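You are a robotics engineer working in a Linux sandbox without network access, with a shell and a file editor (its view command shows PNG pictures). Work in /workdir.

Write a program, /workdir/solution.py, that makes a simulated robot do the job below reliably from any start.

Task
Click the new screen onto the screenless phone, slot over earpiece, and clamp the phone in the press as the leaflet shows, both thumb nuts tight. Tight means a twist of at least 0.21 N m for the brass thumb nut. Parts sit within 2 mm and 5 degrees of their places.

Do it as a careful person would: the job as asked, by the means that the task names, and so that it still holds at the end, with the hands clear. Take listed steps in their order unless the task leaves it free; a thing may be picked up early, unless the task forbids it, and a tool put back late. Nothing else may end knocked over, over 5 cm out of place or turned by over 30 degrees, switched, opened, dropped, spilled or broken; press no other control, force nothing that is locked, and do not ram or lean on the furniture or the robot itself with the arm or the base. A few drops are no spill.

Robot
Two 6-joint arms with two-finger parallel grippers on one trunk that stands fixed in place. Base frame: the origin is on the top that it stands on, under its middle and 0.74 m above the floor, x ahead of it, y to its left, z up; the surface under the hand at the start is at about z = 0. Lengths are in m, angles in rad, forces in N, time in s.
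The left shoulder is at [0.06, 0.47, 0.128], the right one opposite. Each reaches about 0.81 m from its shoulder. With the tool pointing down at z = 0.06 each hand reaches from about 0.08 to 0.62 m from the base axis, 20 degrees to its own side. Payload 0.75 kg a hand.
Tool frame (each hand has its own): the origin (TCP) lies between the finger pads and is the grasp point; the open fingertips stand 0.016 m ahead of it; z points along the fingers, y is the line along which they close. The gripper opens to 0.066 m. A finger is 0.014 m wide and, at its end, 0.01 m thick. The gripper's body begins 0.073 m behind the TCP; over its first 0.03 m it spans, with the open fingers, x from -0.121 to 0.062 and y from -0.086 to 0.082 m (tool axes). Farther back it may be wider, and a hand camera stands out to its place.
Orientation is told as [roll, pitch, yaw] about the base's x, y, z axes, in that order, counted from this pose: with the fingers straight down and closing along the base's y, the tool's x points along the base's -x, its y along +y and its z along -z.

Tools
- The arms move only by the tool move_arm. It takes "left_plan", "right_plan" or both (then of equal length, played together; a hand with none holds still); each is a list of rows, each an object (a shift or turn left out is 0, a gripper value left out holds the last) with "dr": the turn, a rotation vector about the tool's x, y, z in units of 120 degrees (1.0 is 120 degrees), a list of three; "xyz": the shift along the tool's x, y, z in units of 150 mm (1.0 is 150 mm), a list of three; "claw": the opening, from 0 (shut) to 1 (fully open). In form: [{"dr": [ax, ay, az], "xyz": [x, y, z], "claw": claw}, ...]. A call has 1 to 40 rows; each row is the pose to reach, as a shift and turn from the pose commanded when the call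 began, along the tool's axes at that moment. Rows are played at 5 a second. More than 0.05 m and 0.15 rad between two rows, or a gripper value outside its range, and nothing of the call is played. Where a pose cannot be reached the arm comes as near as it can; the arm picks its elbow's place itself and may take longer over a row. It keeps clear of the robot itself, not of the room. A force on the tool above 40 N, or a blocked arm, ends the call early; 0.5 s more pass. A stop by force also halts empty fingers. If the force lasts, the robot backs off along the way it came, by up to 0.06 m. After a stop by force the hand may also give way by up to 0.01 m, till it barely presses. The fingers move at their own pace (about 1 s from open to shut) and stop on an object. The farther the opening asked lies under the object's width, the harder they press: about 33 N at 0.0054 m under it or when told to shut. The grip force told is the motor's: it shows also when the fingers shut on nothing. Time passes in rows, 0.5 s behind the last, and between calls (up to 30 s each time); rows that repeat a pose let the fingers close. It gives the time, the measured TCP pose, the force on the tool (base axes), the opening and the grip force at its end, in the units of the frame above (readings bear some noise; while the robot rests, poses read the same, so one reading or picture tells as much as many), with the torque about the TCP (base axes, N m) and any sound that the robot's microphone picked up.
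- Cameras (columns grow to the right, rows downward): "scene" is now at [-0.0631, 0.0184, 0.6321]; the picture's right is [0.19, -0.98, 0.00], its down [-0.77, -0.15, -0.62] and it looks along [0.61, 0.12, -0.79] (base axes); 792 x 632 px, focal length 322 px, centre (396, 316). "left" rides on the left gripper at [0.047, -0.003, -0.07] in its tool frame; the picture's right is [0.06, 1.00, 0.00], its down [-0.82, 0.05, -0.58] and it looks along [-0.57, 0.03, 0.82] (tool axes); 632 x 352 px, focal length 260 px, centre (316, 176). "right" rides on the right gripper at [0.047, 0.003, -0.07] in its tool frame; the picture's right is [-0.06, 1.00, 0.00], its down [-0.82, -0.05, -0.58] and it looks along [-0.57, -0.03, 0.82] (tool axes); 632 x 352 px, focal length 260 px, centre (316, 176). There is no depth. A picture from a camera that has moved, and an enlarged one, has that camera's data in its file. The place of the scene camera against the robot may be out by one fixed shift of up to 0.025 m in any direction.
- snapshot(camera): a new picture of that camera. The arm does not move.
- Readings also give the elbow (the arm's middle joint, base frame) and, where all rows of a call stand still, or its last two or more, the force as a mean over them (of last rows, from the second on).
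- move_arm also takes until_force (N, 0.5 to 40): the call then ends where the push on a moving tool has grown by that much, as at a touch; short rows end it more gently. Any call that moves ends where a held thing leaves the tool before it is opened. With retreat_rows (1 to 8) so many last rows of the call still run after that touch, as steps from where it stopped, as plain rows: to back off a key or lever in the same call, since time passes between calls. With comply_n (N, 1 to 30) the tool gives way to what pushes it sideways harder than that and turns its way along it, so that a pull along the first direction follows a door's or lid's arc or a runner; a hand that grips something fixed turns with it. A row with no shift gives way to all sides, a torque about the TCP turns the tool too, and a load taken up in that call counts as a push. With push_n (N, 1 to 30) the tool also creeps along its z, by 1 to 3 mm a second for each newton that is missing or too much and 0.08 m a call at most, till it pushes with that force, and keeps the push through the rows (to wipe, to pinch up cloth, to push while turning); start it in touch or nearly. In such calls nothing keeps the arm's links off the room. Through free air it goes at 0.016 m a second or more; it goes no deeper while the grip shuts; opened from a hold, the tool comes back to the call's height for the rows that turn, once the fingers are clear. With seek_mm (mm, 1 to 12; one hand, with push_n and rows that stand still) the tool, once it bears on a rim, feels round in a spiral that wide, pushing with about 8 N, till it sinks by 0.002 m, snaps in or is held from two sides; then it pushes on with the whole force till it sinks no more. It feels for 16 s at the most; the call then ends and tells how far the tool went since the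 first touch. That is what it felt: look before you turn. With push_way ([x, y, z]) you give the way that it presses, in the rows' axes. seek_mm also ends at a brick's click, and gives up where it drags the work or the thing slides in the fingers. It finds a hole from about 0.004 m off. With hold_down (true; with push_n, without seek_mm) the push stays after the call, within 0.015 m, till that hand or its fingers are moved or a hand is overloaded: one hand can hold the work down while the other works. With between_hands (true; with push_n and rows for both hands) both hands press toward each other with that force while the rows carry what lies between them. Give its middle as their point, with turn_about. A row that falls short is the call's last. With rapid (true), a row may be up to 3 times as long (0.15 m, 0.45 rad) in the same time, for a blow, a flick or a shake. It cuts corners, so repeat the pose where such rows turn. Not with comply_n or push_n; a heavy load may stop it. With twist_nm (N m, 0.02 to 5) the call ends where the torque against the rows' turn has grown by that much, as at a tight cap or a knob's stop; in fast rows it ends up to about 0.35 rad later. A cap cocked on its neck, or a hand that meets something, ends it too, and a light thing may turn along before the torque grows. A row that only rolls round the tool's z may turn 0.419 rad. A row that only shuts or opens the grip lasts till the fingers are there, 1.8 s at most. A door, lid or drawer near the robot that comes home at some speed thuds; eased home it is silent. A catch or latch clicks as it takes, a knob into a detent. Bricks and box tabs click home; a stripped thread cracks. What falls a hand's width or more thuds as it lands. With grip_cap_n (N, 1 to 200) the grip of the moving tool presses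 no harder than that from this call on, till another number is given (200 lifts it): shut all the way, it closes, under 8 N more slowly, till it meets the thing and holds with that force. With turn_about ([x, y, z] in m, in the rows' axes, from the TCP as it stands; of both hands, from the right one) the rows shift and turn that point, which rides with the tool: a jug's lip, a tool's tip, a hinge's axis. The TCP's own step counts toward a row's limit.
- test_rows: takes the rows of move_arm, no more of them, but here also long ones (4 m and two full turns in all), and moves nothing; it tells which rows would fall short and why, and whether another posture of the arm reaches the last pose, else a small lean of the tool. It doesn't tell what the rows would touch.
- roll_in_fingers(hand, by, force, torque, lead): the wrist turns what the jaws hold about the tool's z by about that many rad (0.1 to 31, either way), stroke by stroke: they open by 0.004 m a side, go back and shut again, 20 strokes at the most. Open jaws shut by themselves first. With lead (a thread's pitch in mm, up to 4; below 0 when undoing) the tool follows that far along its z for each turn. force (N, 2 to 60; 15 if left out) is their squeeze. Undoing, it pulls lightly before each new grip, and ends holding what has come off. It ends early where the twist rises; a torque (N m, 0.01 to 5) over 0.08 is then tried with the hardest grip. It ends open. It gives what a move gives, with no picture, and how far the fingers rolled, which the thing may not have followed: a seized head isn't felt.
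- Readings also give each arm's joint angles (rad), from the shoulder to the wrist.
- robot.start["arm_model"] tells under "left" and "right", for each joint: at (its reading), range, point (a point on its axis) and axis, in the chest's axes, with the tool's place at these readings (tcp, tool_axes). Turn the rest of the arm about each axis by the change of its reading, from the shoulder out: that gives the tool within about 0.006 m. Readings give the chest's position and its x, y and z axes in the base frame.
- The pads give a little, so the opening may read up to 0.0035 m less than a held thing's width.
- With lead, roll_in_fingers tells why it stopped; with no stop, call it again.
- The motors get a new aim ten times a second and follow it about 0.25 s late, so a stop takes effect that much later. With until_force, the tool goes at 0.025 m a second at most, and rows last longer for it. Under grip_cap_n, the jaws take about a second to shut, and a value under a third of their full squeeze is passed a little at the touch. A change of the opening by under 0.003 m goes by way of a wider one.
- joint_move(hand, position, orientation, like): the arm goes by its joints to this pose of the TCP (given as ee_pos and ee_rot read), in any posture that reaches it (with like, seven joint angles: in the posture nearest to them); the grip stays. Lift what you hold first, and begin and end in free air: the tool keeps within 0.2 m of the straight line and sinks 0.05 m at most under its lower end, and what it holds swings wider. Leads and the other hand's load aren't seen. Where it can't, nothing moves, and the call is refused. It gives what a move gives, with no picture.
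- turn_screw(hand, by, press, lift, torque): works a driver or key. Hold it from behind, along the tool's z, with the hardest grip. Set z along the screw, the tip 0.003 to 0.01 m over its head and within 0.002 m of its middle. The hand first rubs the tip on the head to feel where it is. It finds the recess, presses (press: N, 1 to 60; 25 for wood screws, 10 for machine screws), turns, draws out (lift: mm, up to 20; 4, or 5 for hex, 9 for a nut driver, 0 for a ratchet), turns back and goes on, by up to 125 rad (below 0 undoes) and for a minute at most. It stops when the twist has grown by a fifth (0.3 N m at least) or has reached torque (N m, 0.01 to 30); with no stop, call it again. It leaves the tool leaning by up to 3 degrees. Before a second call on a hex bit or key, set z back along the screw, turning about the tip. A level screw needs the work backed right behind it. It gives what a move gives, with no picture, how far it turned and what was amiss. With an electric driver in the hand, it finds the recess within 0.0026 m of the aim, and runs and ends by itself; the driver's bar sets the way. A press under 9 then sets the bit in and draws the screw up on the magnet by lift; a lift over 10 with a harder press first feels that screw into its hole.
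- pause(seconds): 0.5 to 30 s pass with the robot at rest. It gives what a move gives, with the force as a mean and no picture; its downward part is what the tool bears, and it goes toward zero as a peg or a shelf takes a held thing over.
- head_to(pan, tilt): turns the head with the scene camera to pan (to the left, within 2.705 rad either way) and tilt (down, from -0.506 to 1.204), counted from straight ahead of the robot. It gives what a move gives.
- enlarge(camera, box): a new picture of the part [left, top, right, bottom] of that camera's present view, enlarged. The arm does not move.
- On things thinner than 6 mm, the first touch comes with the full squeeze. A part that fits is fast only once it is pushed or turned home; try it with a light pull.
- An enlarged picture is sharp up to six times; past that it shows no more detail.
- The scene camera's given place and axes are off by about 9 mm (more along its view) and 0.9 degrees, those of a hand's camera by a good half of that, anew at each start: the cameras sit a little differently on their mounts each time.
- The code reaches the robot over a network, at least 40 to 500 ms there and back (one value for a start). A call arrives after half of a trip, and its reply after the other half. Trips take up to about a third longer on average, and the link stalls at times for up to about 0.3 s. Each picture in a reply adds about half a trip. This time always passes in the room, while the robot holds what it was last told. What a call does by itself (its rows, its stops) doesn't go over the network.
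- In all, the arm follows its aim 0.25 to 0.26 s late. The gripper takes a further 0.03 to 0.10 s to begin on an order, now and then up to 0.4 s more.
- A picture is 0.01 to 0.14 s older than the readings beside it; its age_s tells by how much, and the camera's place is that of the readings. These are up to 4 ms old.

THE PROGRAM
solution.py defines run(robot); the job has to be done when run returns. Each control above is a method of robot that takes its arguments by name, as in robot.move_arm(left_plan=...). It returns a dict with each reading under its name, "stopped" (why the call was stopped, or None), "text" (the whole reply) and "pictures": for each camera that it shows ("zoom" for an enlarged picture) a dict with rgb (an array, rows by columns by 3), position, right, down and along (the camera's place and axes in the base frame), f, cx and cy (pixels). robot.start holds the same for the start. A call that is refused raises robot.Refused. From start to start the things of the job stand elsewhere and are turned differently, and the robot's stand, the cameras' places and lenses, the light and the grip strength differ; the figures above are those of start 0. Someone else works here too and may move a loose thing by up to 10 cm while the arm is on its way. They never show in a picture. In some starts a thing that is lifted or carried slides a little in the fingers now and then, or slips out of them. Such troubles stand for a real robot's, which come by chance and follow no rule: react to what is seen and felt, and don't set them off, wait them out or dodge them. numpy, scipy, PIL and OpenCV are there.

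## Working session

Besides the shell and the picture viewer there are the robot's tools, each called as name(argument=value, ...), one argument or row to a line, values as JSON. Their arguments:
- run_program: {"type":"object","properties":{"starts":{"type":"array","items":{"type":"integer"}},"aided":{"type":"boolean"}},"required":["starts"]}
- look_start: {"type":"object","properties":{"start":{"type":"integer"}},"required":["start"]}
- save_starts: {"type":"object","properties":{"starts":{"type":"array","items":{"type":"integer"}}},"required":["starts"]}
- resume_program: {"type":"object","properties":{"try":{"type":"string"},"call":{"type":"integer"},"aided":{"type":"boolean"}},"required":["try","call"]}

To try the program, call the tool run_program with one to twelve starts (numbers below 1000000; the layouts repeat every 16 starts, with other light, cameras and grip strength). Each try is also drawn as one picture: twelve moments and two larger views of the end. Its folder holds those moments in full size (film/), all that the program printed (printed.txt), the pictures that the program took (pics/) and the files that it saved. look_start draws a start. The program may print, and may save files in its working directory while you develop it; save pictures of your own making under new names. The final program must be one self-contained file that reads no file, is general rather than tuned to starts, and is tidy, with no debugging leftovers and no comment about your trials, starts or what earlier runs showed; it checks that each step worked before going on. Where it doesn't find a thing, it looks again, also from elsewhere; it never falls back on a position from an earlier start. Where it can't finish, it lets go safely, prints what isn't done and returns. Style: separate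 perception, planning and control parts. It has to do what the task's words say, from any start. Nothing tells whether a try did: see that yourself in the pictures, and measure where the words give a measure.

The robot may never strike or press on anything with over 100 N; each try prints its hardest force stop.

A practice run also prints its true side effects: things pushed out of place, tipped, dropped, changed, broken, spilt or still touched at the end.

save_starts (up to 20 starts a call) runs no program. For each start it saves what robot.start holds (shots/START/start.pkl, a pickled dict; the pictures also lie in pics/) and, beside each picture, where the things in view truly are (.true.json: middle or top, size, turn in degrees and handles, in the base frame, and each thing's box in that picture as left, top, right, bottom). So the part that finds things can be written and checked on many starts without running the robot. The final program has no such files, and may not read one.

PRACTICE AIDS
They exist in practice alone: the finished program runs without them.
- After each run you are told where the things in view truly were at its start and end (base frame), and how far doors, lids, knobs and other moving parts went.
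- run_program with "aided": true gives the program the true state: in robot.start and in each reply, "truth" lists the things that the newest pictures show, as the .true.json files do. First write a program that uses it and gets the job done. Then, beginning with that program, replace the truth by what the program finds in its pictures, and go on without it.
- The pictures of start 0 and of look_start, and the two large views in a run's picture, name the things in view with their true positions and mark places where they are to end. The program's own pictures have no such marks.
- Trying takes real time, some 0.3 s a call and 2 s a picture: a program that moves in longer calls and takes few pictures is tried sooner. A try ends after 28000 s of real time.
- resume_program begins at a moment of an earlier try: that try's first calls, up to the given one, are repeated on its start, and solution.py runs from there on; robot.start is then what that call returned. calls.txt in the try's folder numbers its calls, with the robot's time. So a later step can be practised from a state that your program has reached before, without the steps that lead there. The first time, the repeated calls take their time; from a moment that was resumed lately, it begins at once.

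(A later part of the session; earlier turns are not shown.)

View /tmp/lay0.png

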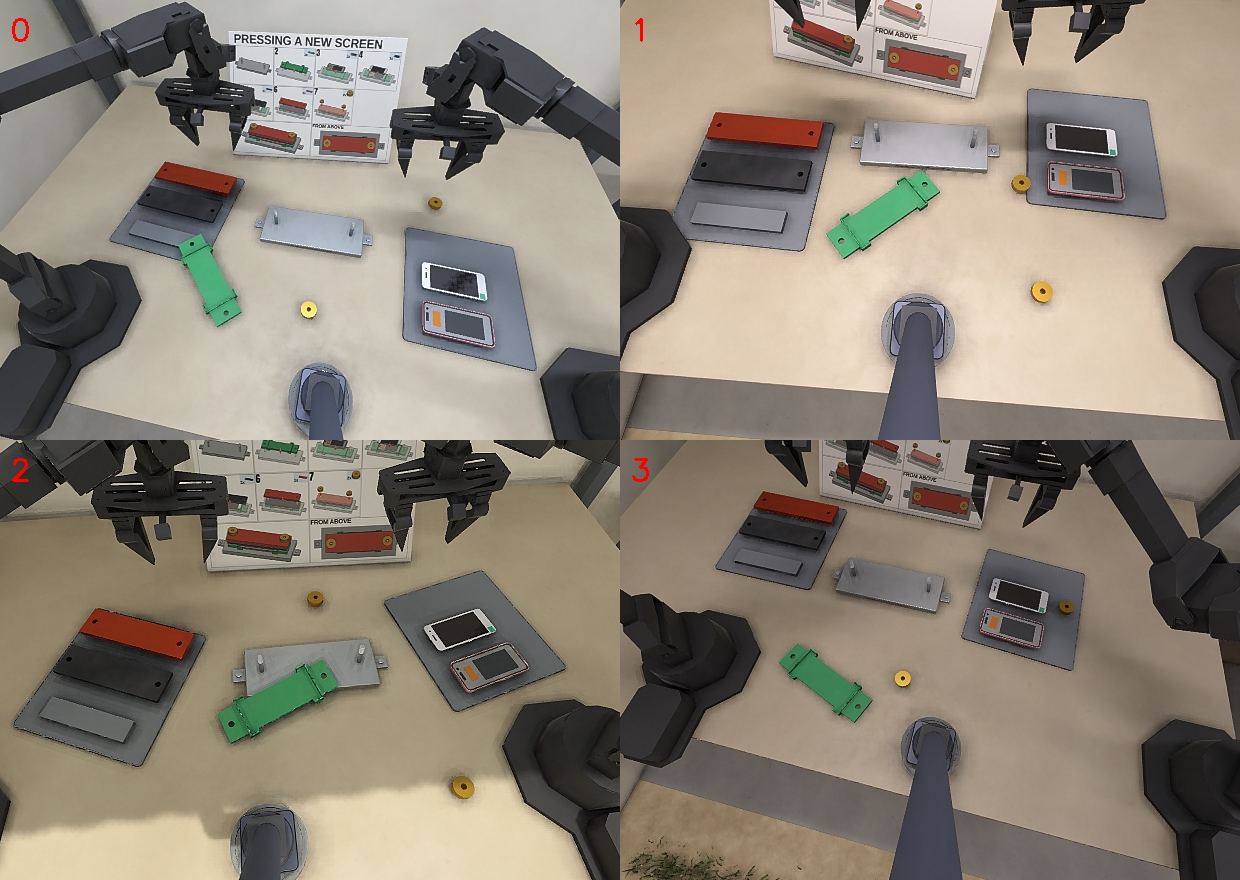

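View /tmp/lay1.png

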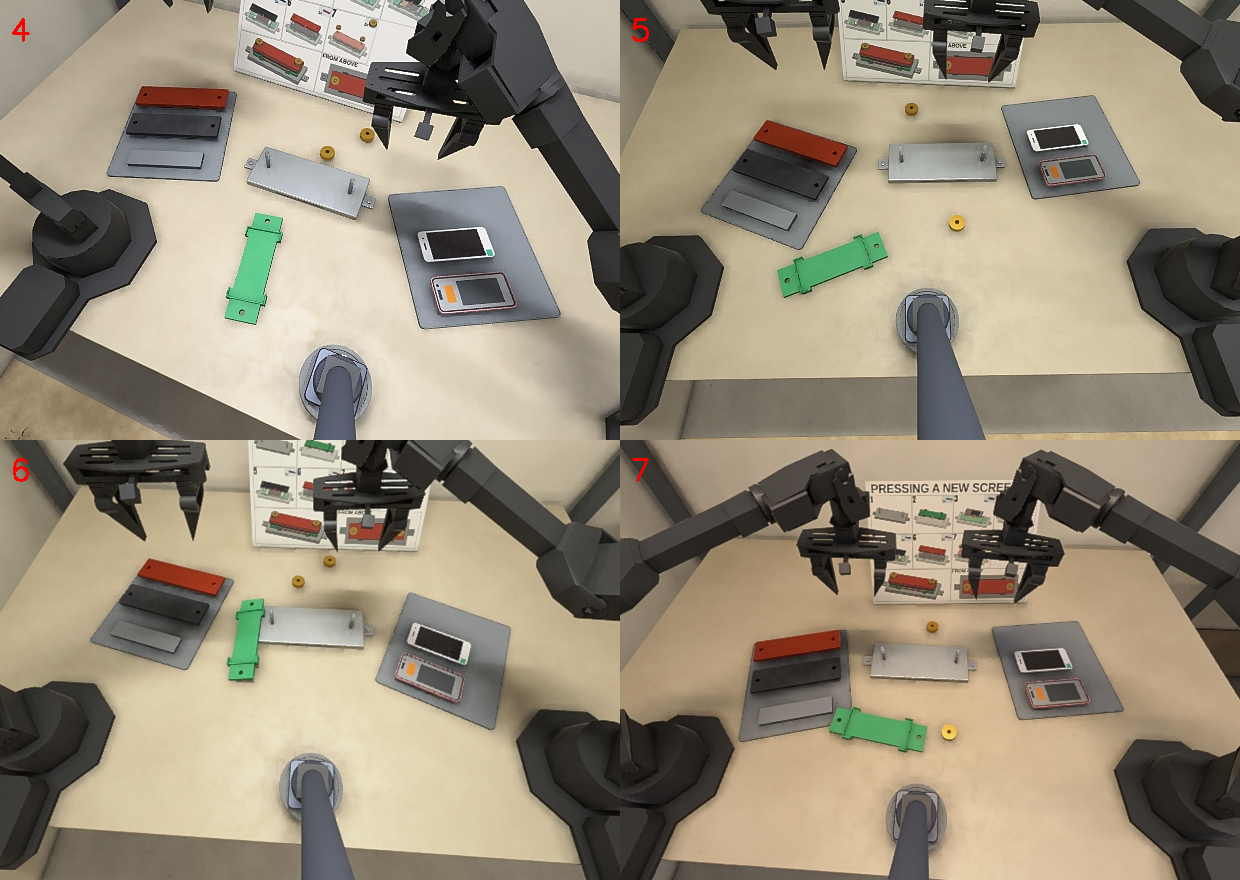

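View /tmp/lay2.png

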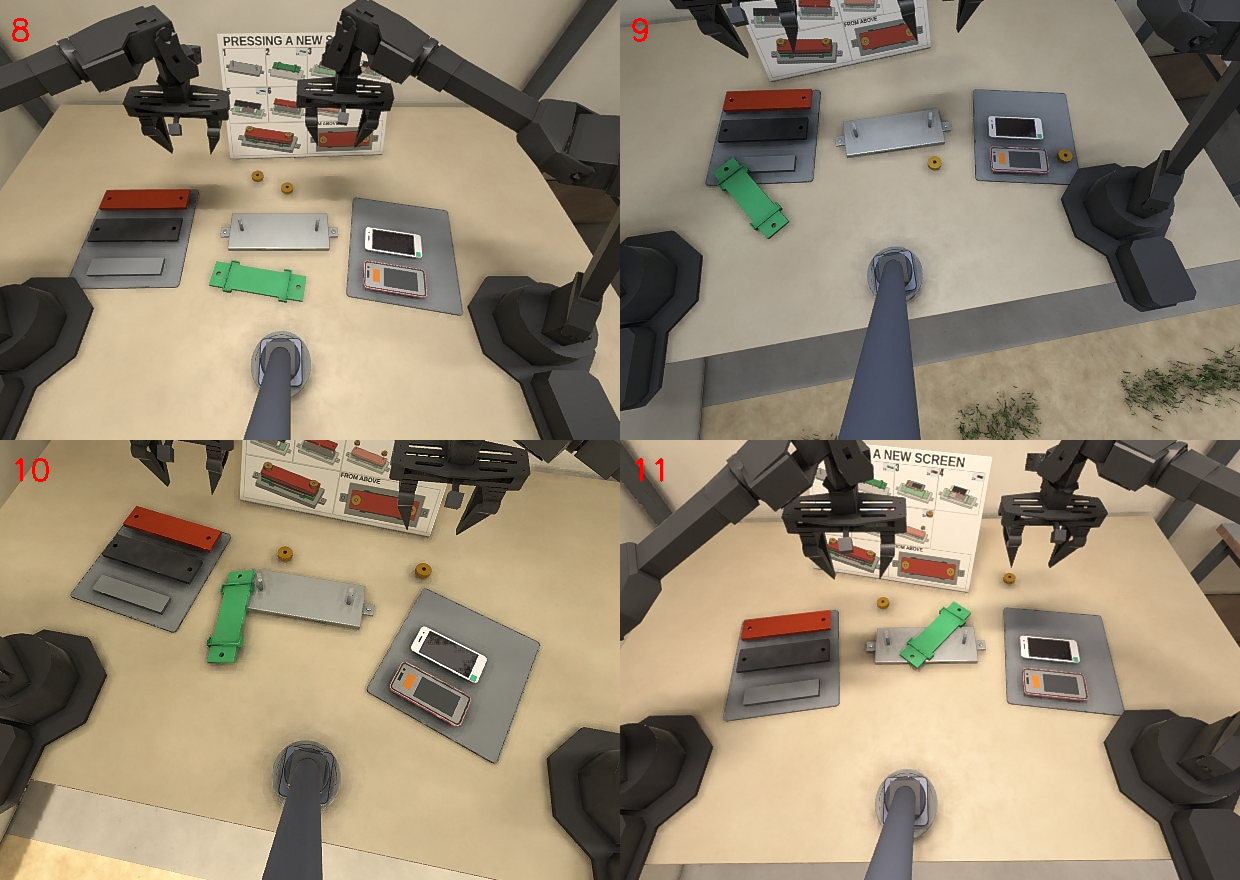

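View /tmp/lay3.png

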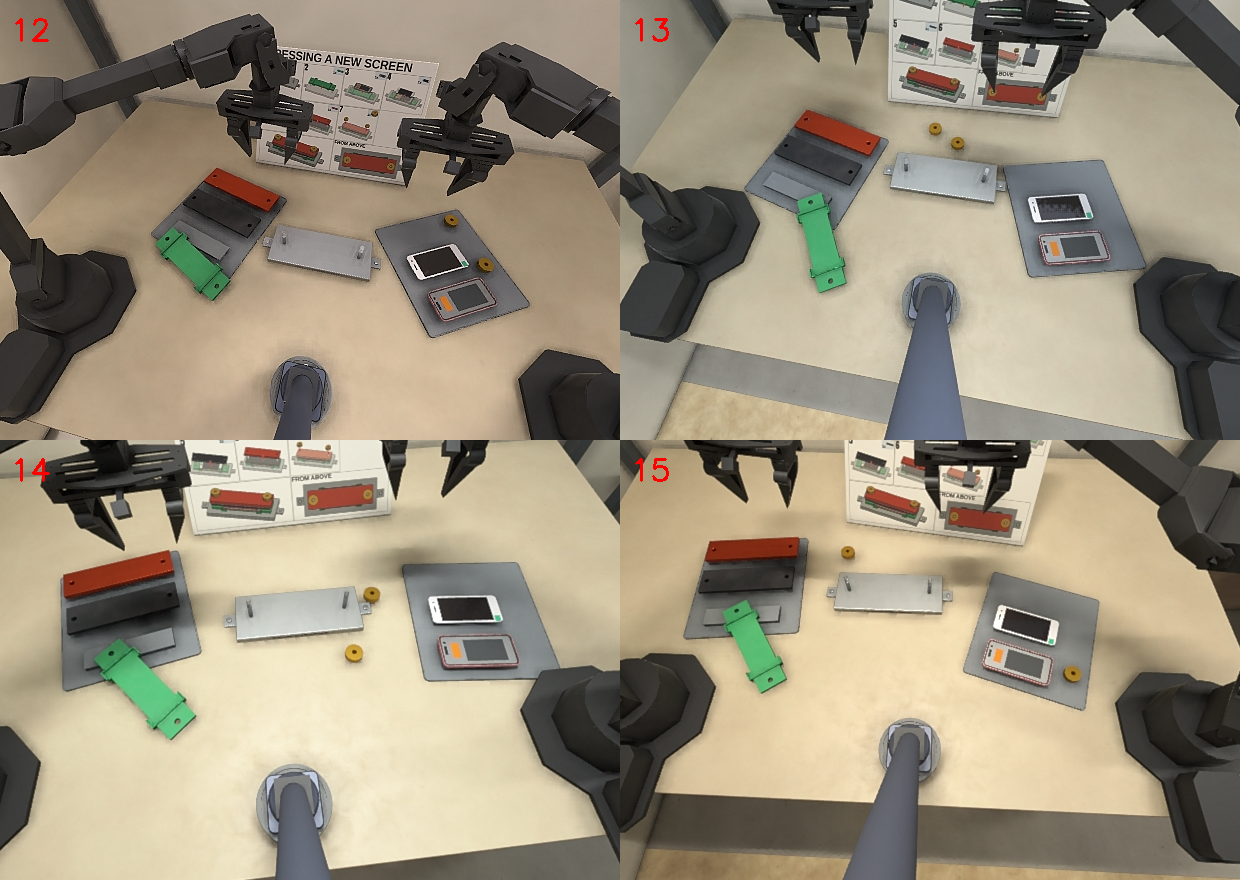

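```bash
cd /workdir; cat > solution.py <<'EOF'
import numpy as np, pickle, time, os
from scipy.spatial.transform import Rotation as Rot
def show(tag, r, h='right'):
    print(tag, 't=%.2f'%r['clock'], r[h+'_ee_pos'], r[h+'_ee_rot'], 'F', r[h+'_force'], 'q', r[h+'_joint angles'], r['stopped'], list(r.get('pictures',{}).keys()))
def run(robot):
    print(os.getcwd(), os.listdir('.'))
    show('start', robot.start)
    t=time.time()
    r = robot.move_arm(right_plan=[{'xyz':[0,0,0]}])
    print(time.time()-t, r['text']); show('still', r)
    t=time.time()
    r = robot.move_arm(right_plan=[{'xyz':[0,0,0.02/0.15*k]} for k in range(1,4)])
    print(time.time()-t); show('down60', r)
    t=time.time()
    r = robot.pause(seconds=1.0); show('pause', r); print(time.time()-t, r['text'])
    r = robot.pause(seconds=5.0); show('pause', r)
    for i in range(8):
        r = robot.move_arm(right_plan=[{'xyz':[0.001/0.15,0,0]}]); show('x+1', r)
    for i in range(10):
        r = robot.move_arm(right_plan=[{'xyz':[-0.001/0.15,0,0]}]); show('x-1', r)
    t=time.time()
    r = robot.joint_move(hand='right', position=[0.25,-0.236,0.12], orientation=[0,0,-1.57]); show('jm', r); print(time.time()-t, r['text'])
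    t=time.time()
    r = robot.snapshot(camera='right'); print(time.time()-t, r['text'])
    r = robot.joint_move(hand='right', position=[0.25,-0.236,0.12], orientation=[0,0,1.57]); show('jm', r)
    r = robot.snapshot(camera='right')
    r = robot.snapshot(camera='scene')
    r = robot.test_rows(right_plan=[{'xyz':[0,0,0.02/0.15*k]} for k in range(1,4)]); print(r)
EOF
```

```text
(no output)
```

run_program(
  starts=[0],
)

```text
start 0: the program ran to its end; ended at 28 s after 28 calls; force stops 0; side effects: none; picture: runs/003_start0/film.png
truly, at the start (base frame, m): green phone mould middle [0.169, 0.252, 0.014], turned -137.0 degrees; screenless pink phone middle [0.165, -0.232, 0.018], turned -93.0 degrees; black press pad middle [0.329, 0.379, 0.018], turned -95.0 degrees; red pressure plate middle [0.411, 0.371, 0.019], turned -95.0 degrees; new white screen middle [0.251, -0.236, 0.015], turned -93.0 degrees; brass thumb nut middle [0.141, 0.04, 0.008], turned 117.0 degrees; brass thumb nut middle [0.447, -0.216, 0.008], turned 65.0 degrees; grey press mat middle [0.327, 0.379, 0.007], turned -95.0 degrees; grey screen mat middle [0.242, -0.258, 0.007], turned -93.0 degrees; screen press leaflet middle [0.639, 0.113, 0.133], turned -84.0 degrees
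truly, at the end (base frame, m): green phone mould middle [0.169, 0.252, 0.014], turned -137.0 degrees; screenless pink phone middle [0.165, -0.232, 0.018], turned -93.0 degrees; black press pad middle [0.329, 0.379, 0.018], turned -95.0 degrees; red pressure plate middle [0.411, 0.371, 0.019], turned -95.0 degrees; new white screen middle [0.251, -0.236, 0.015], turned -93.0 degrees; brass thumb nut middle [0.141, 0.04, 0.008], turned 117.0 degrees; brass thumb nut middle [0.447, -0.216, 0.008], turned 65.0 degrees; grey screen mat middle [0.242, -0.258, 0.007], turned -93.0 degrees; grey press mat middle [0.327, 0.379, 0.007], turned -95.0 degrees; screen press leaflet middle [0.639, 0.113, 0.133], turned -84.0 degrees
, 0.1677] [-0.019, 0.017, 0.005] F [2.1, 1.9, -1.7] q [0.923, 0.309, 0.0, 1.356, 0.002, 1.503, 0.918] None []
x-1 t=16.70 [0.326, -0.1176, 0.1679] [-0.019, 0.016, 0.005] F [2.1, 2.7, -0.9] q [0.923, 0.309, 0.0, 1.356, 0.002, 1.503, 0.918] None []
x-1 t=17.40 [0.3262, -0.1178, 0.1681] [-0.019, 0.016, 0.004] F [0.6, 1.3, -0.9] q [0.923, 0.309, 0.0, 1.356, 0.002, 1.503, 0.918] None []
x-1 t=18.20 [0.3268, -0.1176, 0.1692] [-0.017, 0.014, 0.003] F [-1.7, -1.4, -1.8] q [0.923, 0.309, 0.0, 1.353, 0.002, 1.503, 0.918] None []
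x-1 t=18.90 [0.3274, -0.1182, 0.1693] [-0.017, 0.014, 0.003] F [-1.1, -1.2, -1.9] q [0.92, 0.307, 0.0, 1.353, 0.002, 1.503, 0.916] None []
x-1 t=19.70 [0.3283, -0.1184, 0.1696] [-0.016, 0.014, 0.003] F [-0.5, -1.3, -2.0] q [0.918, 0.307, 0.0, 1.351, 0.002, 1.504, 0.913] None []
x-1 t=20.50 [0.3289, -0.1183, 0.1711] [-0.014, 0.012, 0.004] F [-1.4, -1.6, -1.4] q [0.916, 0.307, 0.0, 1.347, 0.002, 1.506, 0.913] None []
x-1 t=21.20 [0.3299, -0.1191, 0.1714] [-0.014, 0.012, 0.004] F [-1.7, -2.4, -1.7] q [0.915, 0.307, 0.0, 1.346, 0.002, 1.506, 0.909] None []
x-1 t=22.00 [0.3307, -0.1183, 0.173] [-0.01, 0.01, 0.004] F [-2.2, -2.7, -2.2] q [0.915, 0.307, 0.0, 1.34, 0.002, 1.51, 0.909] None []
x-1 t=22.80 [0.3322, -0.1183, 0.1745] [-0.007, 0.007, 0.003] F [-3.0, -3.0, -1.6] q [0.911, 0.307, 0.0, 1.337, 0.002, 1.51, 0.908] None []
jm t=24.70 [0.2491, -0.2363, 0.1137] [-0.013, -0.015, -1.565] F [3.0, 2.1, -0.4] q [0.89, -0.101, 0.0, 2.079, 0.0, 1.183, 2.454] None []
1.2767491340637207 clock: 24.7
left_ee_pos: [0.3369, 0.2473, 0.236]
left_ee_rot: [0.012, 0.01, -0.002]
left_force: [-0.4, -0.1, 1.7]
left_torque: [-0.03, -0.03, -0.01]
left_finger_gap: 0.0661
left_gripper_force: 0.0
left_joint angles: [0.679, -0.003, 0.0, 1.55, -0.002, 1.613, 0.675]
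left_elbow: [0.1074, 0.4338, 0.4284]
right_ee_pos: [0.2491, -0.2363, 0.1137]
right_ee_rot: [-0.013, -0.015, -1.565]
right_force: [3.0, 2.1, -0.4]
right_torque: [-0.03, 0.08, -0.05]
right_finger_gap: 0.0656
right_gripper_force: 0.1
right_joint angles: [0.89, -0.101, 0.0, 2.079, 0.0, 1.183, 2.454]
right_elbow: [0.0781, -0.4475, 0.4327]
chest position: [0.0001, 0.0, 0.128]
chest axes: [[1.0, 0.0, 0.0], [0.0, 1.0, 0.0], [0.0, 0.0, 1.0]]
head pan, tilt: [0.187, 0.904]
1.7110350131988525 taken
jm t=27.80 [0.249, -0.2371, 0.1134] [0.012, 0.014, 1.566] F [2.0, 3.1, 0.4] q [0.89, -0.101, 0.0, 2.082, 0.0, 1.18, -0.677] None []
{'stopped': None, 'text': 'every row is in reach', 'every row is in reach': '', 'pictures': {}}
```

```bash
cd /workdir; d=$(ls -d runs/* | tail -1); cat $d/printed.txt | cut -c1-400; ls $d/pics
```

```text
/workdir/runs/003_start0 ['.link', 'solution.py', 'printed.txt', 'pics']
start t=0.00 [0.3327, -0.1175, 0.2343] [-0.012, 0.011, 0.003] F [0.5, 0.6, -0.2] q [0.913, 0.323, 0.0, 1.114, 0.002, 1.723, 0.908] None ['scene', 'right', 'left']
0.5423839092254639 clock: 0.8
left_ee_pos: [0.3368, 0.2474, 0.2356]
left_ee_rot: [0.01, 0.01, -0.002]
left_force: [-1.1, 1.4, -0.4]
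left_mean force: [-0.7, 0.6, -0.54]
left_torque: [-0.07, -0.06, -0.01]
left_finger_gap: 0.0661
left_gripper_force: 0.1
left_joint angles: [0.679, -0.005, 0.0, 1.552, -0.002, 1.609, 0.675]
left_elbow: [0.1032, 0.431, 0.4273]
right_ee_pos: [0.3331, -0.1168, 0.2342]
right_ee_rot: [-0.009, 0.009, 0.005]
right_force: [0.7, 3.0, 1.3]
right_mean force: [1.41, 1.9, 1.27]
right_torque: [-0.07, 0.03, -0.02]
right_finger_gap: 0.0656
right_gripper_force: 0.1
right_joint angles: [0.913, 0.323, 0.0, 1.114, 0.002, 1.717, 0.908]
right_elbow: [0.154, -0.3475, 0.3928]
right joints allow a turn about the tool's z of: [2.094, -3.84]
chest position: [0.0001, 0.0, 0.128]
chest axes: [[1.0, 0.0, 0.0], [0.0, 1.0, 0.0], [0.0, 0.0, 1.0]]
head pan, tilt: [0.187, 0.904]
still t=0.80 [0.3331, -0.1168, 0.2342] [-0.009, 0.009, 0.005] F [0.7, 3.0, 1.3] q [0.913, 0.323, 0.0, 1.114, 0.002, 1.717, 0.908] None []
0.6460120677947998
down60 t=1.90 [0.3329, -0.1167, 0.1703] [-0.018, 0.014, 0.005] F [3.1, 4.8, 1.1] q [0.913, 0.325, 0.0, 1.325, 0.002, 1.515, 0.906] None []
pause t=3.50 [0.3327, -0.1168, 0.1698] [-0.018, 0.014, 0.005] F [3.0, 3.6, 1.0] q [0.913, 0.323, 0.0, 1.328, 0.002, 1.513, 0.906] None []
0.7263977527618408 clock: 3.5
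left_ee_pos: [0.3368, 0.2474, 0.2357]
left_ee_rot: [0.01, 0.01, -0.002]
left_force: [-0.6, 0.6, -0.5]
left_mean force: [-0.8, 0.86, -1.01]
left_torque: [-0.07, -0.07, 0.03]
left_finger_gap: 0.0661
left_gripper_force: 0.0
left_joint angles: [0.679, -0.005, 0.0, 1.552, -0.002, 1.611, 0.675]
left_elbow: [0.1032, 0.431, 0.4273]
right_ee_pos: [0.3327, -0.1168, 0.1698]
right_ee_rot: [-0.018, 0.014, 0.005]
right_force: [3.0, 3.6, 1.0]
right_mean force: [2.86, 4.03, 1.04]
right_torque: [-0.1, 0.05, -0.01]
right_finger_gap: 0.0656
right_gripper_force: 0.0
right_joint angles: [0.913, 0.323, 0.0, 1.328, 0.002, 1.513, 0.906]
right_elbow: [0.1536, -0.3497, 0.3929]
chest position: [0.0001, 0.0, 0.128]
chest axes: [[1.0, 0.0, 0.0], [0.0, 1.0, 0.0], [0.0, 0.0, 1.0]]
head pan, tilt: [0.187, 0.904]
pause t=9.10 [0.3325, -0.1172, 0.1701] [-0.018, 0.014, 0.005] F [1.5, 2.4, 0.3] q [0.913, 0.321, 0.0, 1.33, 0.002, 1.513, 0.906] None []
x+1 t=9.80 [0.3325, -0.1172, 0.1702] [-0.018, 0.014, 0.005] F [3.0, 2.3, 0.6] q [0.913, 0.321, 0.0, 1.33, 0.002, 1.513, 0.906] None []
x+1 t=10.60 [0.3316, -0.1174, 0.1687] [-0.019, 0.016, 0.005] F [4.1, 5.3, 0.7] q [0.915, 0.321, 0.0, 1.335, 0.002, 1.51, 0.908] None []
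x+1 t=11.30 [0.3308, -0.1172, 0.1684] [-0.019, 0.016, 0.005] F [3.4, 5.0, 0.6] q [0.916, 0.319, 0.0, 1.337, 0.002, 1.51, 0.909] None []
x+1 t=12.10 [0.3297, -0.1172, 0.1684] [-0.019, 0.017, 0.005] F [4.0, 5.0, 1.4] q [0.918, 0.318, 0.0, 1.34, 0.002, 1.51, 0.911] None []
x+1 t=12.90 [0.3288, -0.1181, 0.1682] [-0.019, 0.017, 0.005] F [3.4, 5.0, 1.8] q [0.918, 0.314, 0.0, 1.347, 0.002, 1.506, 0.911] None []
x+1 t=13.60 [0.3274, -0.118, 0.1681] [-0.019, 0.017, 0.005] F [3.8, 4.8, 0.6] q [0.92, 0.312, 0.0, 1.351, 0.002, 1.504, 0.915] None []
x+1 t=14.40 [0.3272, -0.1179, 0.1681] [-0.019, 0.016, 0.005] F [4.1, 3.7, 1.1] q [0.92, 0.311, 0.0, 1.353, 0.002, 1.504, 0.915] None []
x+1 t=15.20 [0.3262, -0.1177, 0.1676] [-0.021, 0.017, 0.005] F [3.8, 4.5, 1.0] q [0.923, 0.309, 0.0, 1.356, 0.002, 1.503, 0.916] None []
x-1 t=15.90 [0.326, -0.1176, 0.1677] [-0.019, 0.017, 0.005] F [2.1, 1.9, -1.7] q [0.923, 0.309, 0.0, 1.356, 0.002, 1.503, 0.918] None []
x-1 t=16.70 [0.326, -0.1176, 0.1679] [-0.019, 0.016, 0.005] F [2.1, 2.7, -0.9] q [0.923, 0.309, 0.0, 1.356, 0.002, 1.503, 0.918] None []
x-1 t=17.40 [0.3262, -0.1178, 0.1681] [-0.019, 0.016, 0.004] F [0.6, 1.3, -0.9] q [0.923, 0.309, 0.0, 1.356, 0.002, 1.503, 0.918] None []
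x-1 t=18.20 [0.3268, -0.1176, 0.1692] [-0.017, 0.014, 0.003] F [-1.7, -1.4, -1.8] q [0.923, 0.309, 0.0, 1.353, 0.002, 1.503, 0.918] None []
x-1 t=18.90 [0.3274, -0.1182, 0.1693] [-0.017, 0.014, 0.003] F [-1.1, -1.2, -1.9] q [0.92, 0.307, 0.0, 1.353, 0.002, 1.503, 0.916] None []
x-1 t=19.70 [0.3283, -0.1184, 0.1696] [-0.016, 0.014, 0.003] F [-0.5, -1.3, -2.0] q [0.918, 0.307, 0.0, 1.351, 0.002, 1.504, 0.913] None []
x-1 t=20.50 [0.3289, -0.1183, 0.1711] [-0.014, 0.012, 0.004] F [-1.4, -1.6, -1.4] q [0.916, 0.307, 0.0, 1.347, 0.002, 1.506, 0.913] None []
x-1 t=21.20 [0.3299, -0.1191, 0.1714] [-0.014, 0.012, 0.004] F [-1.7, -2.4, -1.7] q [0.915, 0.307, 0.0, 1.346, 0.002, 1.506, 0.909] None []
x-1 t=22.00 [0.3307, -0.1183, 0.173] [-0.01, 0.01, 0.004] F [-2.2, -2.7, -2.2] q [0.915, 0.307, 0.0, 1.34, 0.002, 1.51, 0.909] None []
x-1 t=22.80 [0.3322, -0.1183, 0.1745] [-0.007, 0.007, 0.003] F [-3.0, -3.0, -1.6] q [0.911, 0.307, 0.0, 1.337, 0.002, 1.51, 0.908] None []
jm t=24.70 [0.2491, -0.2363, 0.1137] [-0.013, -0.015, -1.565] F [3.0, 2.1, -0.4] q [0.89, -0.101, 0.0, 2.079, 0.0, 1.183, 2.454] None []
1.2767491340637207 clock: 24.7
left_ee_pos: [0.3369, 0.2473, 0.236]
left_ee_rot: [0.012, 0.01, -0.002]
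left_force: [-0.4, -0.1, 1.7]
left_torque: [-0.03, -0.03, -0.01]
left_finger_gap: 0.0661
left_gripper_force: 0.0
left_joint angles: [0.679, -0.003, 0.0, 1.55, -0.002, 1.613, 0.675]
left_elbow: [0.1074, 0.4338, 0.4284]
right_ee_pos: [0.2491, -0.2363, 0.1137]
right_ee_rot: [-0.013, -0.015, -1.565]
right_force: [3.0, 2.1, -0.4]
right_torque: [-0.03, 0.08, -0.05]
right_finger_gap: 0.0656
right_gripper_force: 0.1
right_joint angles: [0.89, -0.101, 0.0, 2.079, 0.0, 1.183, 2.454]
right_elbow: [0.0781, -0.4475, 0.4327]
chest position: [0.0001, 0.0, 0.128]
chest axes: [[1.0, 0.0, 0.0], [0.0, 1.0, 0.0], [0.0, 0.0, 1.0]]
head pan, tilt: [0.187, 0.904]
1.7110350131988525 taken
jm t=27.80 [0.249, -0.2371, 0.1134] [0.012, 0.014, 1.566] F [2.0, 3.1, 0.4] q [0.89, -0.101, 0.0, 2.082, 0.0, 1.18, -0.677] None []
{'stopped': None, 'text': 'every row is in reach', 'every row is in reach': '', 'pictures': {}}
000_left.json
000_left.png
000_right.json
000_right.png
000_scene.json
000_scene.png
027_right.json
027_right.png
030_right.json
030_right.png
031_scene.json
031_scene.png
```

```bash
cd /workdir/runs/003_start0/pics; python3 -c "
import cv2,numpy as np
a=cv2.imread('027_right.png');b=cv2.imread('030_right.png');c=cv2.imread('031_scene.png')
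o=np.zeros((704,632+792,3),np.uint8);o[:352,:632]=a;o[352:,:632]=b;o[:632,632:]=c
cv2.imwrite('/tmp/a.png',o)"; cat 027_right.json 030_right.json; cat ../calls.txt | tail -5
```

```text
{"position": [0.2521, -0.1883, 0.1836], "right": [0.9985, -0.0536, -0.0113], "down": [-0.0368, -0.808, 0.588], "along": [-0.0407, -0.5867, -0.8088], "f": 260.0, "cx": 316.0, "cy": 176.0, "age_s": 0.081}{"position": [0.2466, -0.2832, 0.1844], "right": [-0.9978, 0.0651, 0.0107], "down": [0.0598, 0.8244, 0.5629], "along": [0.0278, 0.5623, -0.8265], "f": 260.0, "cx": 316.0, "cy": 176.0, "age_s": 0.108}24 24.7 s snapshot
25 27.8 s joint_move
26 27.9 s snapshot
27 27.9 s snapshot
28 28.0 s test_rows
```

View /tmp/a.png

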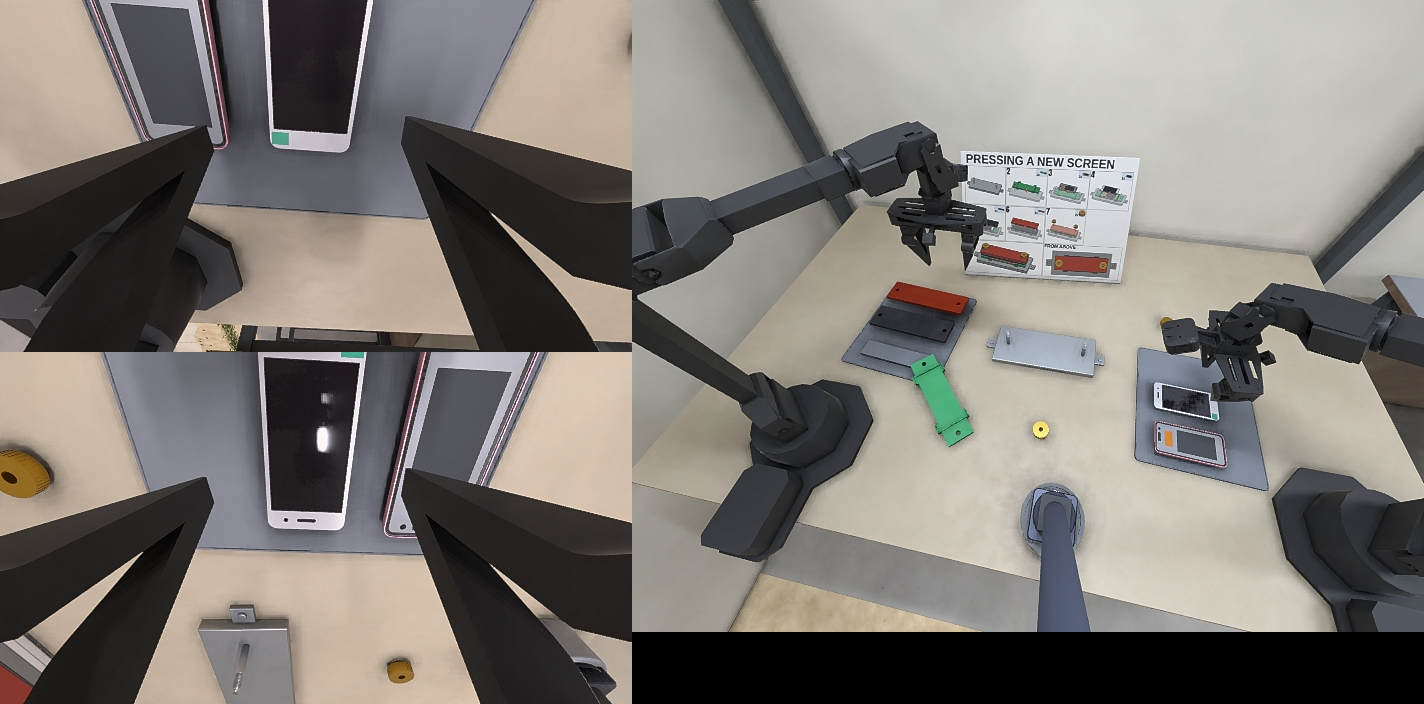

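```bash
mkdir -p /workdir/dev; cd /workdir; cat > dev/base.py <<'EOF'
import numpy as np, pickle, time
from scipy.spatial.transform import Rotation as Rot
R0=np.diag([-1.,1,-1])
def rpy2R(r): return Rot.from_euler('xyz',r).as_matrix()@R0
def R2rpy(R): return Rot.from_matrix(R@R0).as_euler('xyz')
def proj(pic,P):
    d=np.atleast_2d(P)-pic['position']
    z=d@pic['along']
    return np.c_[pic['cx']+pic['f']*(d@pic['right'])/z, pic['cy']+pic['f']*(d@pic['down'])/z]
def zoom(robot,cam,pic,P,k):
    u,v=proj(pic,P)[0]; H,W=pic['rgb'].shape[:2]
    w,h=W/k,H/k
    l=int(np.clip(u-w/2,0,W-w)); t=int(np.clip(v-h/2,0,H-h))
    return robot.enlarge(camera=cam,box=[l,t,int(l+w),int(t+h)])['pictures']['zoom']
EOF
cat > solution.py <<'EOF'
import sys; sys.path.insert(0,'/workdir/dev')
from base import *
def run(robot):
    log=[]
    def go(h,p,yaw,pitch=0):
        R=Rot.from_euler('z',yaw).as_matrix()@Rot.from_euler('y',pitch).as_matrix()@R0
        try:
            r=robot.joint_move(hand=h,position=list(p),orientation=list(R2rpy(R)))
            print(h,p,yaw,r[h+'_ee_pos'],r[h+'_ee_rot'],r[h+'_joint angles'],r['stopped'])
        except robot.Refused as e: print('refused',p,e)
    def see(h,targets,k=3):
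        pic=robot.snapshot(camera=h)['pictures'][h]
        for t in targets: zoom(robot,h,pic,np.array(t),k)
    # fingers seen by the other hand
    go('right',[0.30,-0.04,0.15],0)
    go('left',[0.30,0.17,0.16],-1.57,-0.7)
    see('left',[[0.3,-0.04,0.15]],3)
    go('right',[0.30,-0.04,0.15],1.57)
    see('left',[[0.3,-0.04,0.15]],3)
    sc=robot.snapshot(camera='scene')['pictures']['scene']
    zoom(robot,'scene',sc,np.array([0.3,-0.04,0.16]),6)
    go('left',[0.30,0.25,0.2],0)
    go('right',[0.165,-0.27,0.085],1.57)
    see('right',[[0.165,-0.18,0.02],[0.165,-0.28,0.02],[0.25,-0.18,0.02]],3)
    go('right',[0.165,-0.232,0.085],0)
    see('right',[[0.165,-0.18,0.02],[0.25,-0.28,0.02]],3)
    go('right',[0.10,-0.232,0.07],0)
    see('right',[[0.165,-0.18,0.02],[0.25,-0.19,0.02]],4)
    go('right',[0.42,-0.216,0.08],0)
    see('right',[[0.447,-0.216,0.01]],4)
    go('right',[0.3,-0.12,0.10],1.57)
    see('right',[[0.3,-0.04,0.05],[0.3,0.12,0.05]],4)
    go('right',[0.3,-0.25,0.2],0)
    go('left',[0.169,0.252,0.10],-2.39)
    see('left',[[0.125,0.21,0.01]],3)
    go('left',[0.169,0.252,0.10],-0.82)
    see('left',[[0.125,0.21,0.01],[0.21,0.29,0.02]],3)
    go('left',[0.33,0.379,0.09],-1.57)
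    see('left',[[0.32,0.296,0.02],[0.40,0.29,0.02]],4)
EOF
```

```text
(no output)
```

run_program(
  starts=[0],
)

```text
start 0: the program ran to its end; ended at 26 s after 42 calls; force stops 0; side effects: none; picture: runs/004_start0/film.png
truly, at the start (base frame, m): green phone mould middle [0.169, 0.252, 0.014], turned -137.0 degrees; screenless pink phone middle [0.165, -0.232, 0.018], turned -93.0 degrees; black press pad middle [0.329, 0.379, 0.018], turned -95.0 degrees; red pressure plate middle [0.411, 0.371, 0.019], turned -95.0 degrees; new white screen middle [0.251, -0.236, 0.015], turned -93.0 degrees; brass thumb nut middle [0.141, 0.04, 0.008], turned 117.0 degrees; brass thumb nut middle [0.447, -0.216, 0.008], turned 65.0 degrees; grey press mat middle [0.327, 0.379, 0.007], turned -95.0 degrees; grey screen mat middle [0.242, -0.258, 0.007], turned -93.0 degrees; screen press leaflet middle [0.639, 0.113, 0.133], turned -84.0 degrees
truly, at the end (base frame, m): green phone mould middle [0.169, 0.252, 0.014], turned -137.0 degrees; screenless pink phone middle [0.165, -0.232, 0.018], turned -93.0 degrees; black press pad middle [0.329, 0.379, 0.018], turned -95.0 degrees; red pressure plate middle [0.411, 0.371, 0.019], turned -95.0 degrees; new white screen middle [0.251, -0.236, 0.015], turned -93.0 degrees; brass thumb nut middle [0.141, 0.04, 0.008], turned 117.0 degrees; brass thumb nut middle [0.447, -0.216, 0.008], turned 65.0 degrees; grey press mat middle [0.327, 0.379, 0.007], turned -95.0 degrees; grey screen mat middle [0.242, -0.258, 0.007], turned -93.0 degrees; screen press leaflet middle [0.639, 0.113, 0.133], turned -84.0 degrees
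right [0.3, -0.04, 0.15] 0 [0.2978, -0.0402, 0.1467] [-0.009, 0.005, 0.007] [1.065, 0.49, 0.0, 1.14, 0.002, 1.522, 1.058] None
left [0.3, 0.17, 0.16] -1.57 [0.2988, 0.1692, 0.1512] [-0.026, -0.679, -1.56] [0.625, -0.106, 0.0, 2.112, 0.75, 0.869, -1.367] None
right [0.3, -0.04, 0.15] 1.57 [0.2993, -0.0412, 0.1436] [0.007, 0.016, 1.564] [1.061, 0.496, 0.0, 1.141, -0.002, 1.522, -0.503] None
left [0.3, 0.25, 0.2] 0 [0.2988, 0.2527, 0.1947] [0.009, 0.01, 0.002] [0.738, -0.103, 0.0, 1.801, 0.002, 1.457, 0.74] None
right [0.165, -0.27, 0.085] 1.57 [0.1652, -0.2711, 0.0817] [0.008, 0.015, 1.569] [1.086, -0.297, 0.0, 2.395, 0.0, 1.063, -0.483] None
right [0.165, -0.232, 0.085] 0 [0.1638, -0.2376, 0.0814] [-0.014, 0.007, 0.007] [1.15, -0.197, 0.0, 2.302, 0.002, 1.054, 1.141] None
right [0.1, -0.232, 0.07] 0 [0.1001, -0.2335, 0.066] [-0.019, 0.004, 0.0] [1.401, -0.211, 0.0, 2.377, 0.002, 0.995, 1.4] None
right [0.42, -0.216, 0.08] 0 [0.4169, -0.2187, 0.0741] [-0.01, 0.012, -0.005] [0.614, 0.361, 0.0, 1.597, 0.0, 1.199, 0.618] None
right [0.3, -0.12, 0.1] 1.57 [0.3003, -0.1212, 0.087] [0.018, 0.021, 1.564] [0.967, 0.314, 0.0, 1.627, 0.002, 1.23, -0.599] None
right [0.3, -0.25, 0.2] 0 [0.3011, -0.2483, 0.1922] [-0.016, 0.016, 0.009] [0.744, -0.082, 0.0, 1.787, 0.0, 1.461, 0.735] None
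left [0.169, 0.252, 0.1] -2.39 [0.17, 0.2529, 0.0957] [-0.019, 0.005, -2.386] [1.101, -0.258, 0.0, 2.307, 0.0, 1.114, -1.286] None
left [0.169, 0.252, 0.1] -0.82 [0.1686, 0.2533, 0.0962] [0.005, 0.017, -0.823] [1.107, -0.264, 0.0, 2.309, 0.0, 1.114, 0.281] None
left [0.33, 0.379, 0.09] -1.57 [0.3236, 0.3794, 0.0857] [-0.016, 0.007, -1.571] [0.332, -0.126, 0.0, 2.213, -0.002, 1.073, -1.237] None
```

```bash
cd /workdir; d=$(ls -d runs/* | tail -1); cat $d/printed.txt | cut -c1-400; ls $d/pics/*.png | xargs -n1 basename | tr '\n' ' '
cat > dev/mont.py <<'EOF'
import sys,cv2,numpy as np,glob,os
def mont(files,out,cols=2,w=632):
    ims=[]
    for f in files:
        im=cv2.imread(f) if isinstance(f,str) else f
        s=w/im.shape[1]; im=cv2.resize(im,None,fx=s,fy=s,interpolation=cv2.INTER_AREA)[:,:w]
        if isinstance(f,str): cv2.putText(im,os.path.basename(f)[:-4],(5,18),0,0.55,(0,255,255),2)
        ims.append(im)
    rows=[]
    for i in range(0,len(ims),cols):
        r=ims[i:i+cols]; h=max(x.shape[0] for x in r)
        o=np.zeros((h,w*cols,3),np.uint8)
        for j,x in enumerate(r): o[:x.shape[0],j*w:j*w+x.shape[1]]=x
        rows.append(o)
    cv2.imwrite(out,np.vstack(rows))
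if __name__=='__main__':
    d,a,b=sys.argv[1],int(sys.argv[2]),int(sys.argv[3])
    fs=sorted(glob.glob(d+'/pics/*.png'))[a:b]
    mont(fs,sys.argv[4] if len(sys.argv)>4 else '/tmp/a.png',int(sys.argv[5]) if len(sys.argv)>5 else 2,int(sys.argv[6]) if len(sys.argv)>6 else 632)
EOF
python3 dev/mont.py $d 3 9 /tmp/a.png;python3 dev/mont.py $d 9 17 /tmp/b.png;python3 dev/mont.py $d 17 25 /tmp/c.png;python3 dev/mont.py $d 25 33 /tmp/d.png
```

```text
right [0.3, -0.04, 0.15] 0 [0.2978, -0.0402, 0.1467] [-0.009, 0.005, 0.007] [1.065, 0.49, 0.0, 1.14, 0.002, 1.522, 1.058] None
left [0.3, 0.17, 0.16] -1.57 [0.2988, 0.1692, 0.1512] [-0.026, -0.679, -1.56] [0.625, -0.106, 0.0, 2.112, 0.75, 0.869, -1.367] None
right [0.3, -0.04, 0.15] 1.57 [0.2993, -0.0412, 0.1436] [0.007, 0.016, 1.564] [1.061, 0.496, 0.0, 1.141, -0.002, 1.522, -0.503] None
left [0.3, 0.25, 0.2] 0 [0.2988, 0.2527, 0.1947] [0.009, 0.01, 0.002] [0.738, -0.103, 0.0, 1.801, 0.002, 1.457, 0.74] None
right [0.165, -0.27, 0.085] 1.57 [0.1652, -0.2711, 0.0817] [0.008, 0.015, 1.569] [1.086, -0.297, 0.0, 2.395, 0.0, 1.063, -0.483] None
right [0.165, -0.232, 0.085] 0 [0.1638, -0.2376, 0.0814] [-0.014, 0.007, 0.007] [1.15, -0.197, 0.0, 2.302, 0.002, 1.054, 1.141] None
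right [0.1, -0.232, 0.07] 0 [0.1001, -0.2335, 0.066] [-0.019, 0.004, 0.0] [1.401, -0.211, 0.0, 2.377, 0.002, 0.995, 1.4] None
right [0.42, -0.216, 0.08] 0 [0.4169, -0.2187, 0.0741] [-0.01, 0.012, -0.005] [0.614, 0.361, 0.0, 1.597, 0.0, 1.199, 0.618] None
right [0.3, -0.12, 0.1] 1.57 [0.3003, -0.1212, 0.087] [0.018, 0.021, 1.564] [0.967, 0.314, 0.0, 1.627, 0.002, 1.23, -0.599] None
right [0.3, -0.25, 0.2] 0 [0.3011, -0.2483, 0.1922] [-0.016, 0.016, 0.009] [0.744, -0.082, 0.0, 1.787, 0.0, 1.461, 0.735] None
left [0.169, 0.252, 0.1] -2.39 [0.17, 0.2529, 0.0957] [-0.019, 0.005, -2.386] [1.101, -0.258, 0.0, 2.307, 0.0, 1.114, -1.286] None
left [0.169, 0.252, 0.1] -0.82 [0.1686, 0.2533, 0.0962] [0.005, 0.017, -0.823] [1.107, -0.264, 0.0, 2.309, 0.0, 1.114, 0.281] None
left [0.33, 0.379, 0.09] -1.57 [0.3236, 0.3794, 0.0857] [-0.016, 0.007, -1.571] [0.332, -0.126, 0.0, 2.213, -0.002, 1.073, -1.237] None
000_left.png 000_right.png 000_scene.png 003_left.png 004_zoom.png 007_left.png 008_zoom.png 009_scene.png 010_zoom.png 013_right.png 014_zoom.png 015_zoom.png 016_zoom.png 019_right.png 020_zoom.png 021_zoom.png 023_right.png 024_zoom.png 025_zoom.png 027_right.png 028_zoom.png 031_right.png 032_zoom.png 033_zoom.png 036_left.png 037_zoom.png 040_left.png 041_zoom.png 042_zoom.png 044_left.png 045_zoom.png 046_zoom.png 
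```

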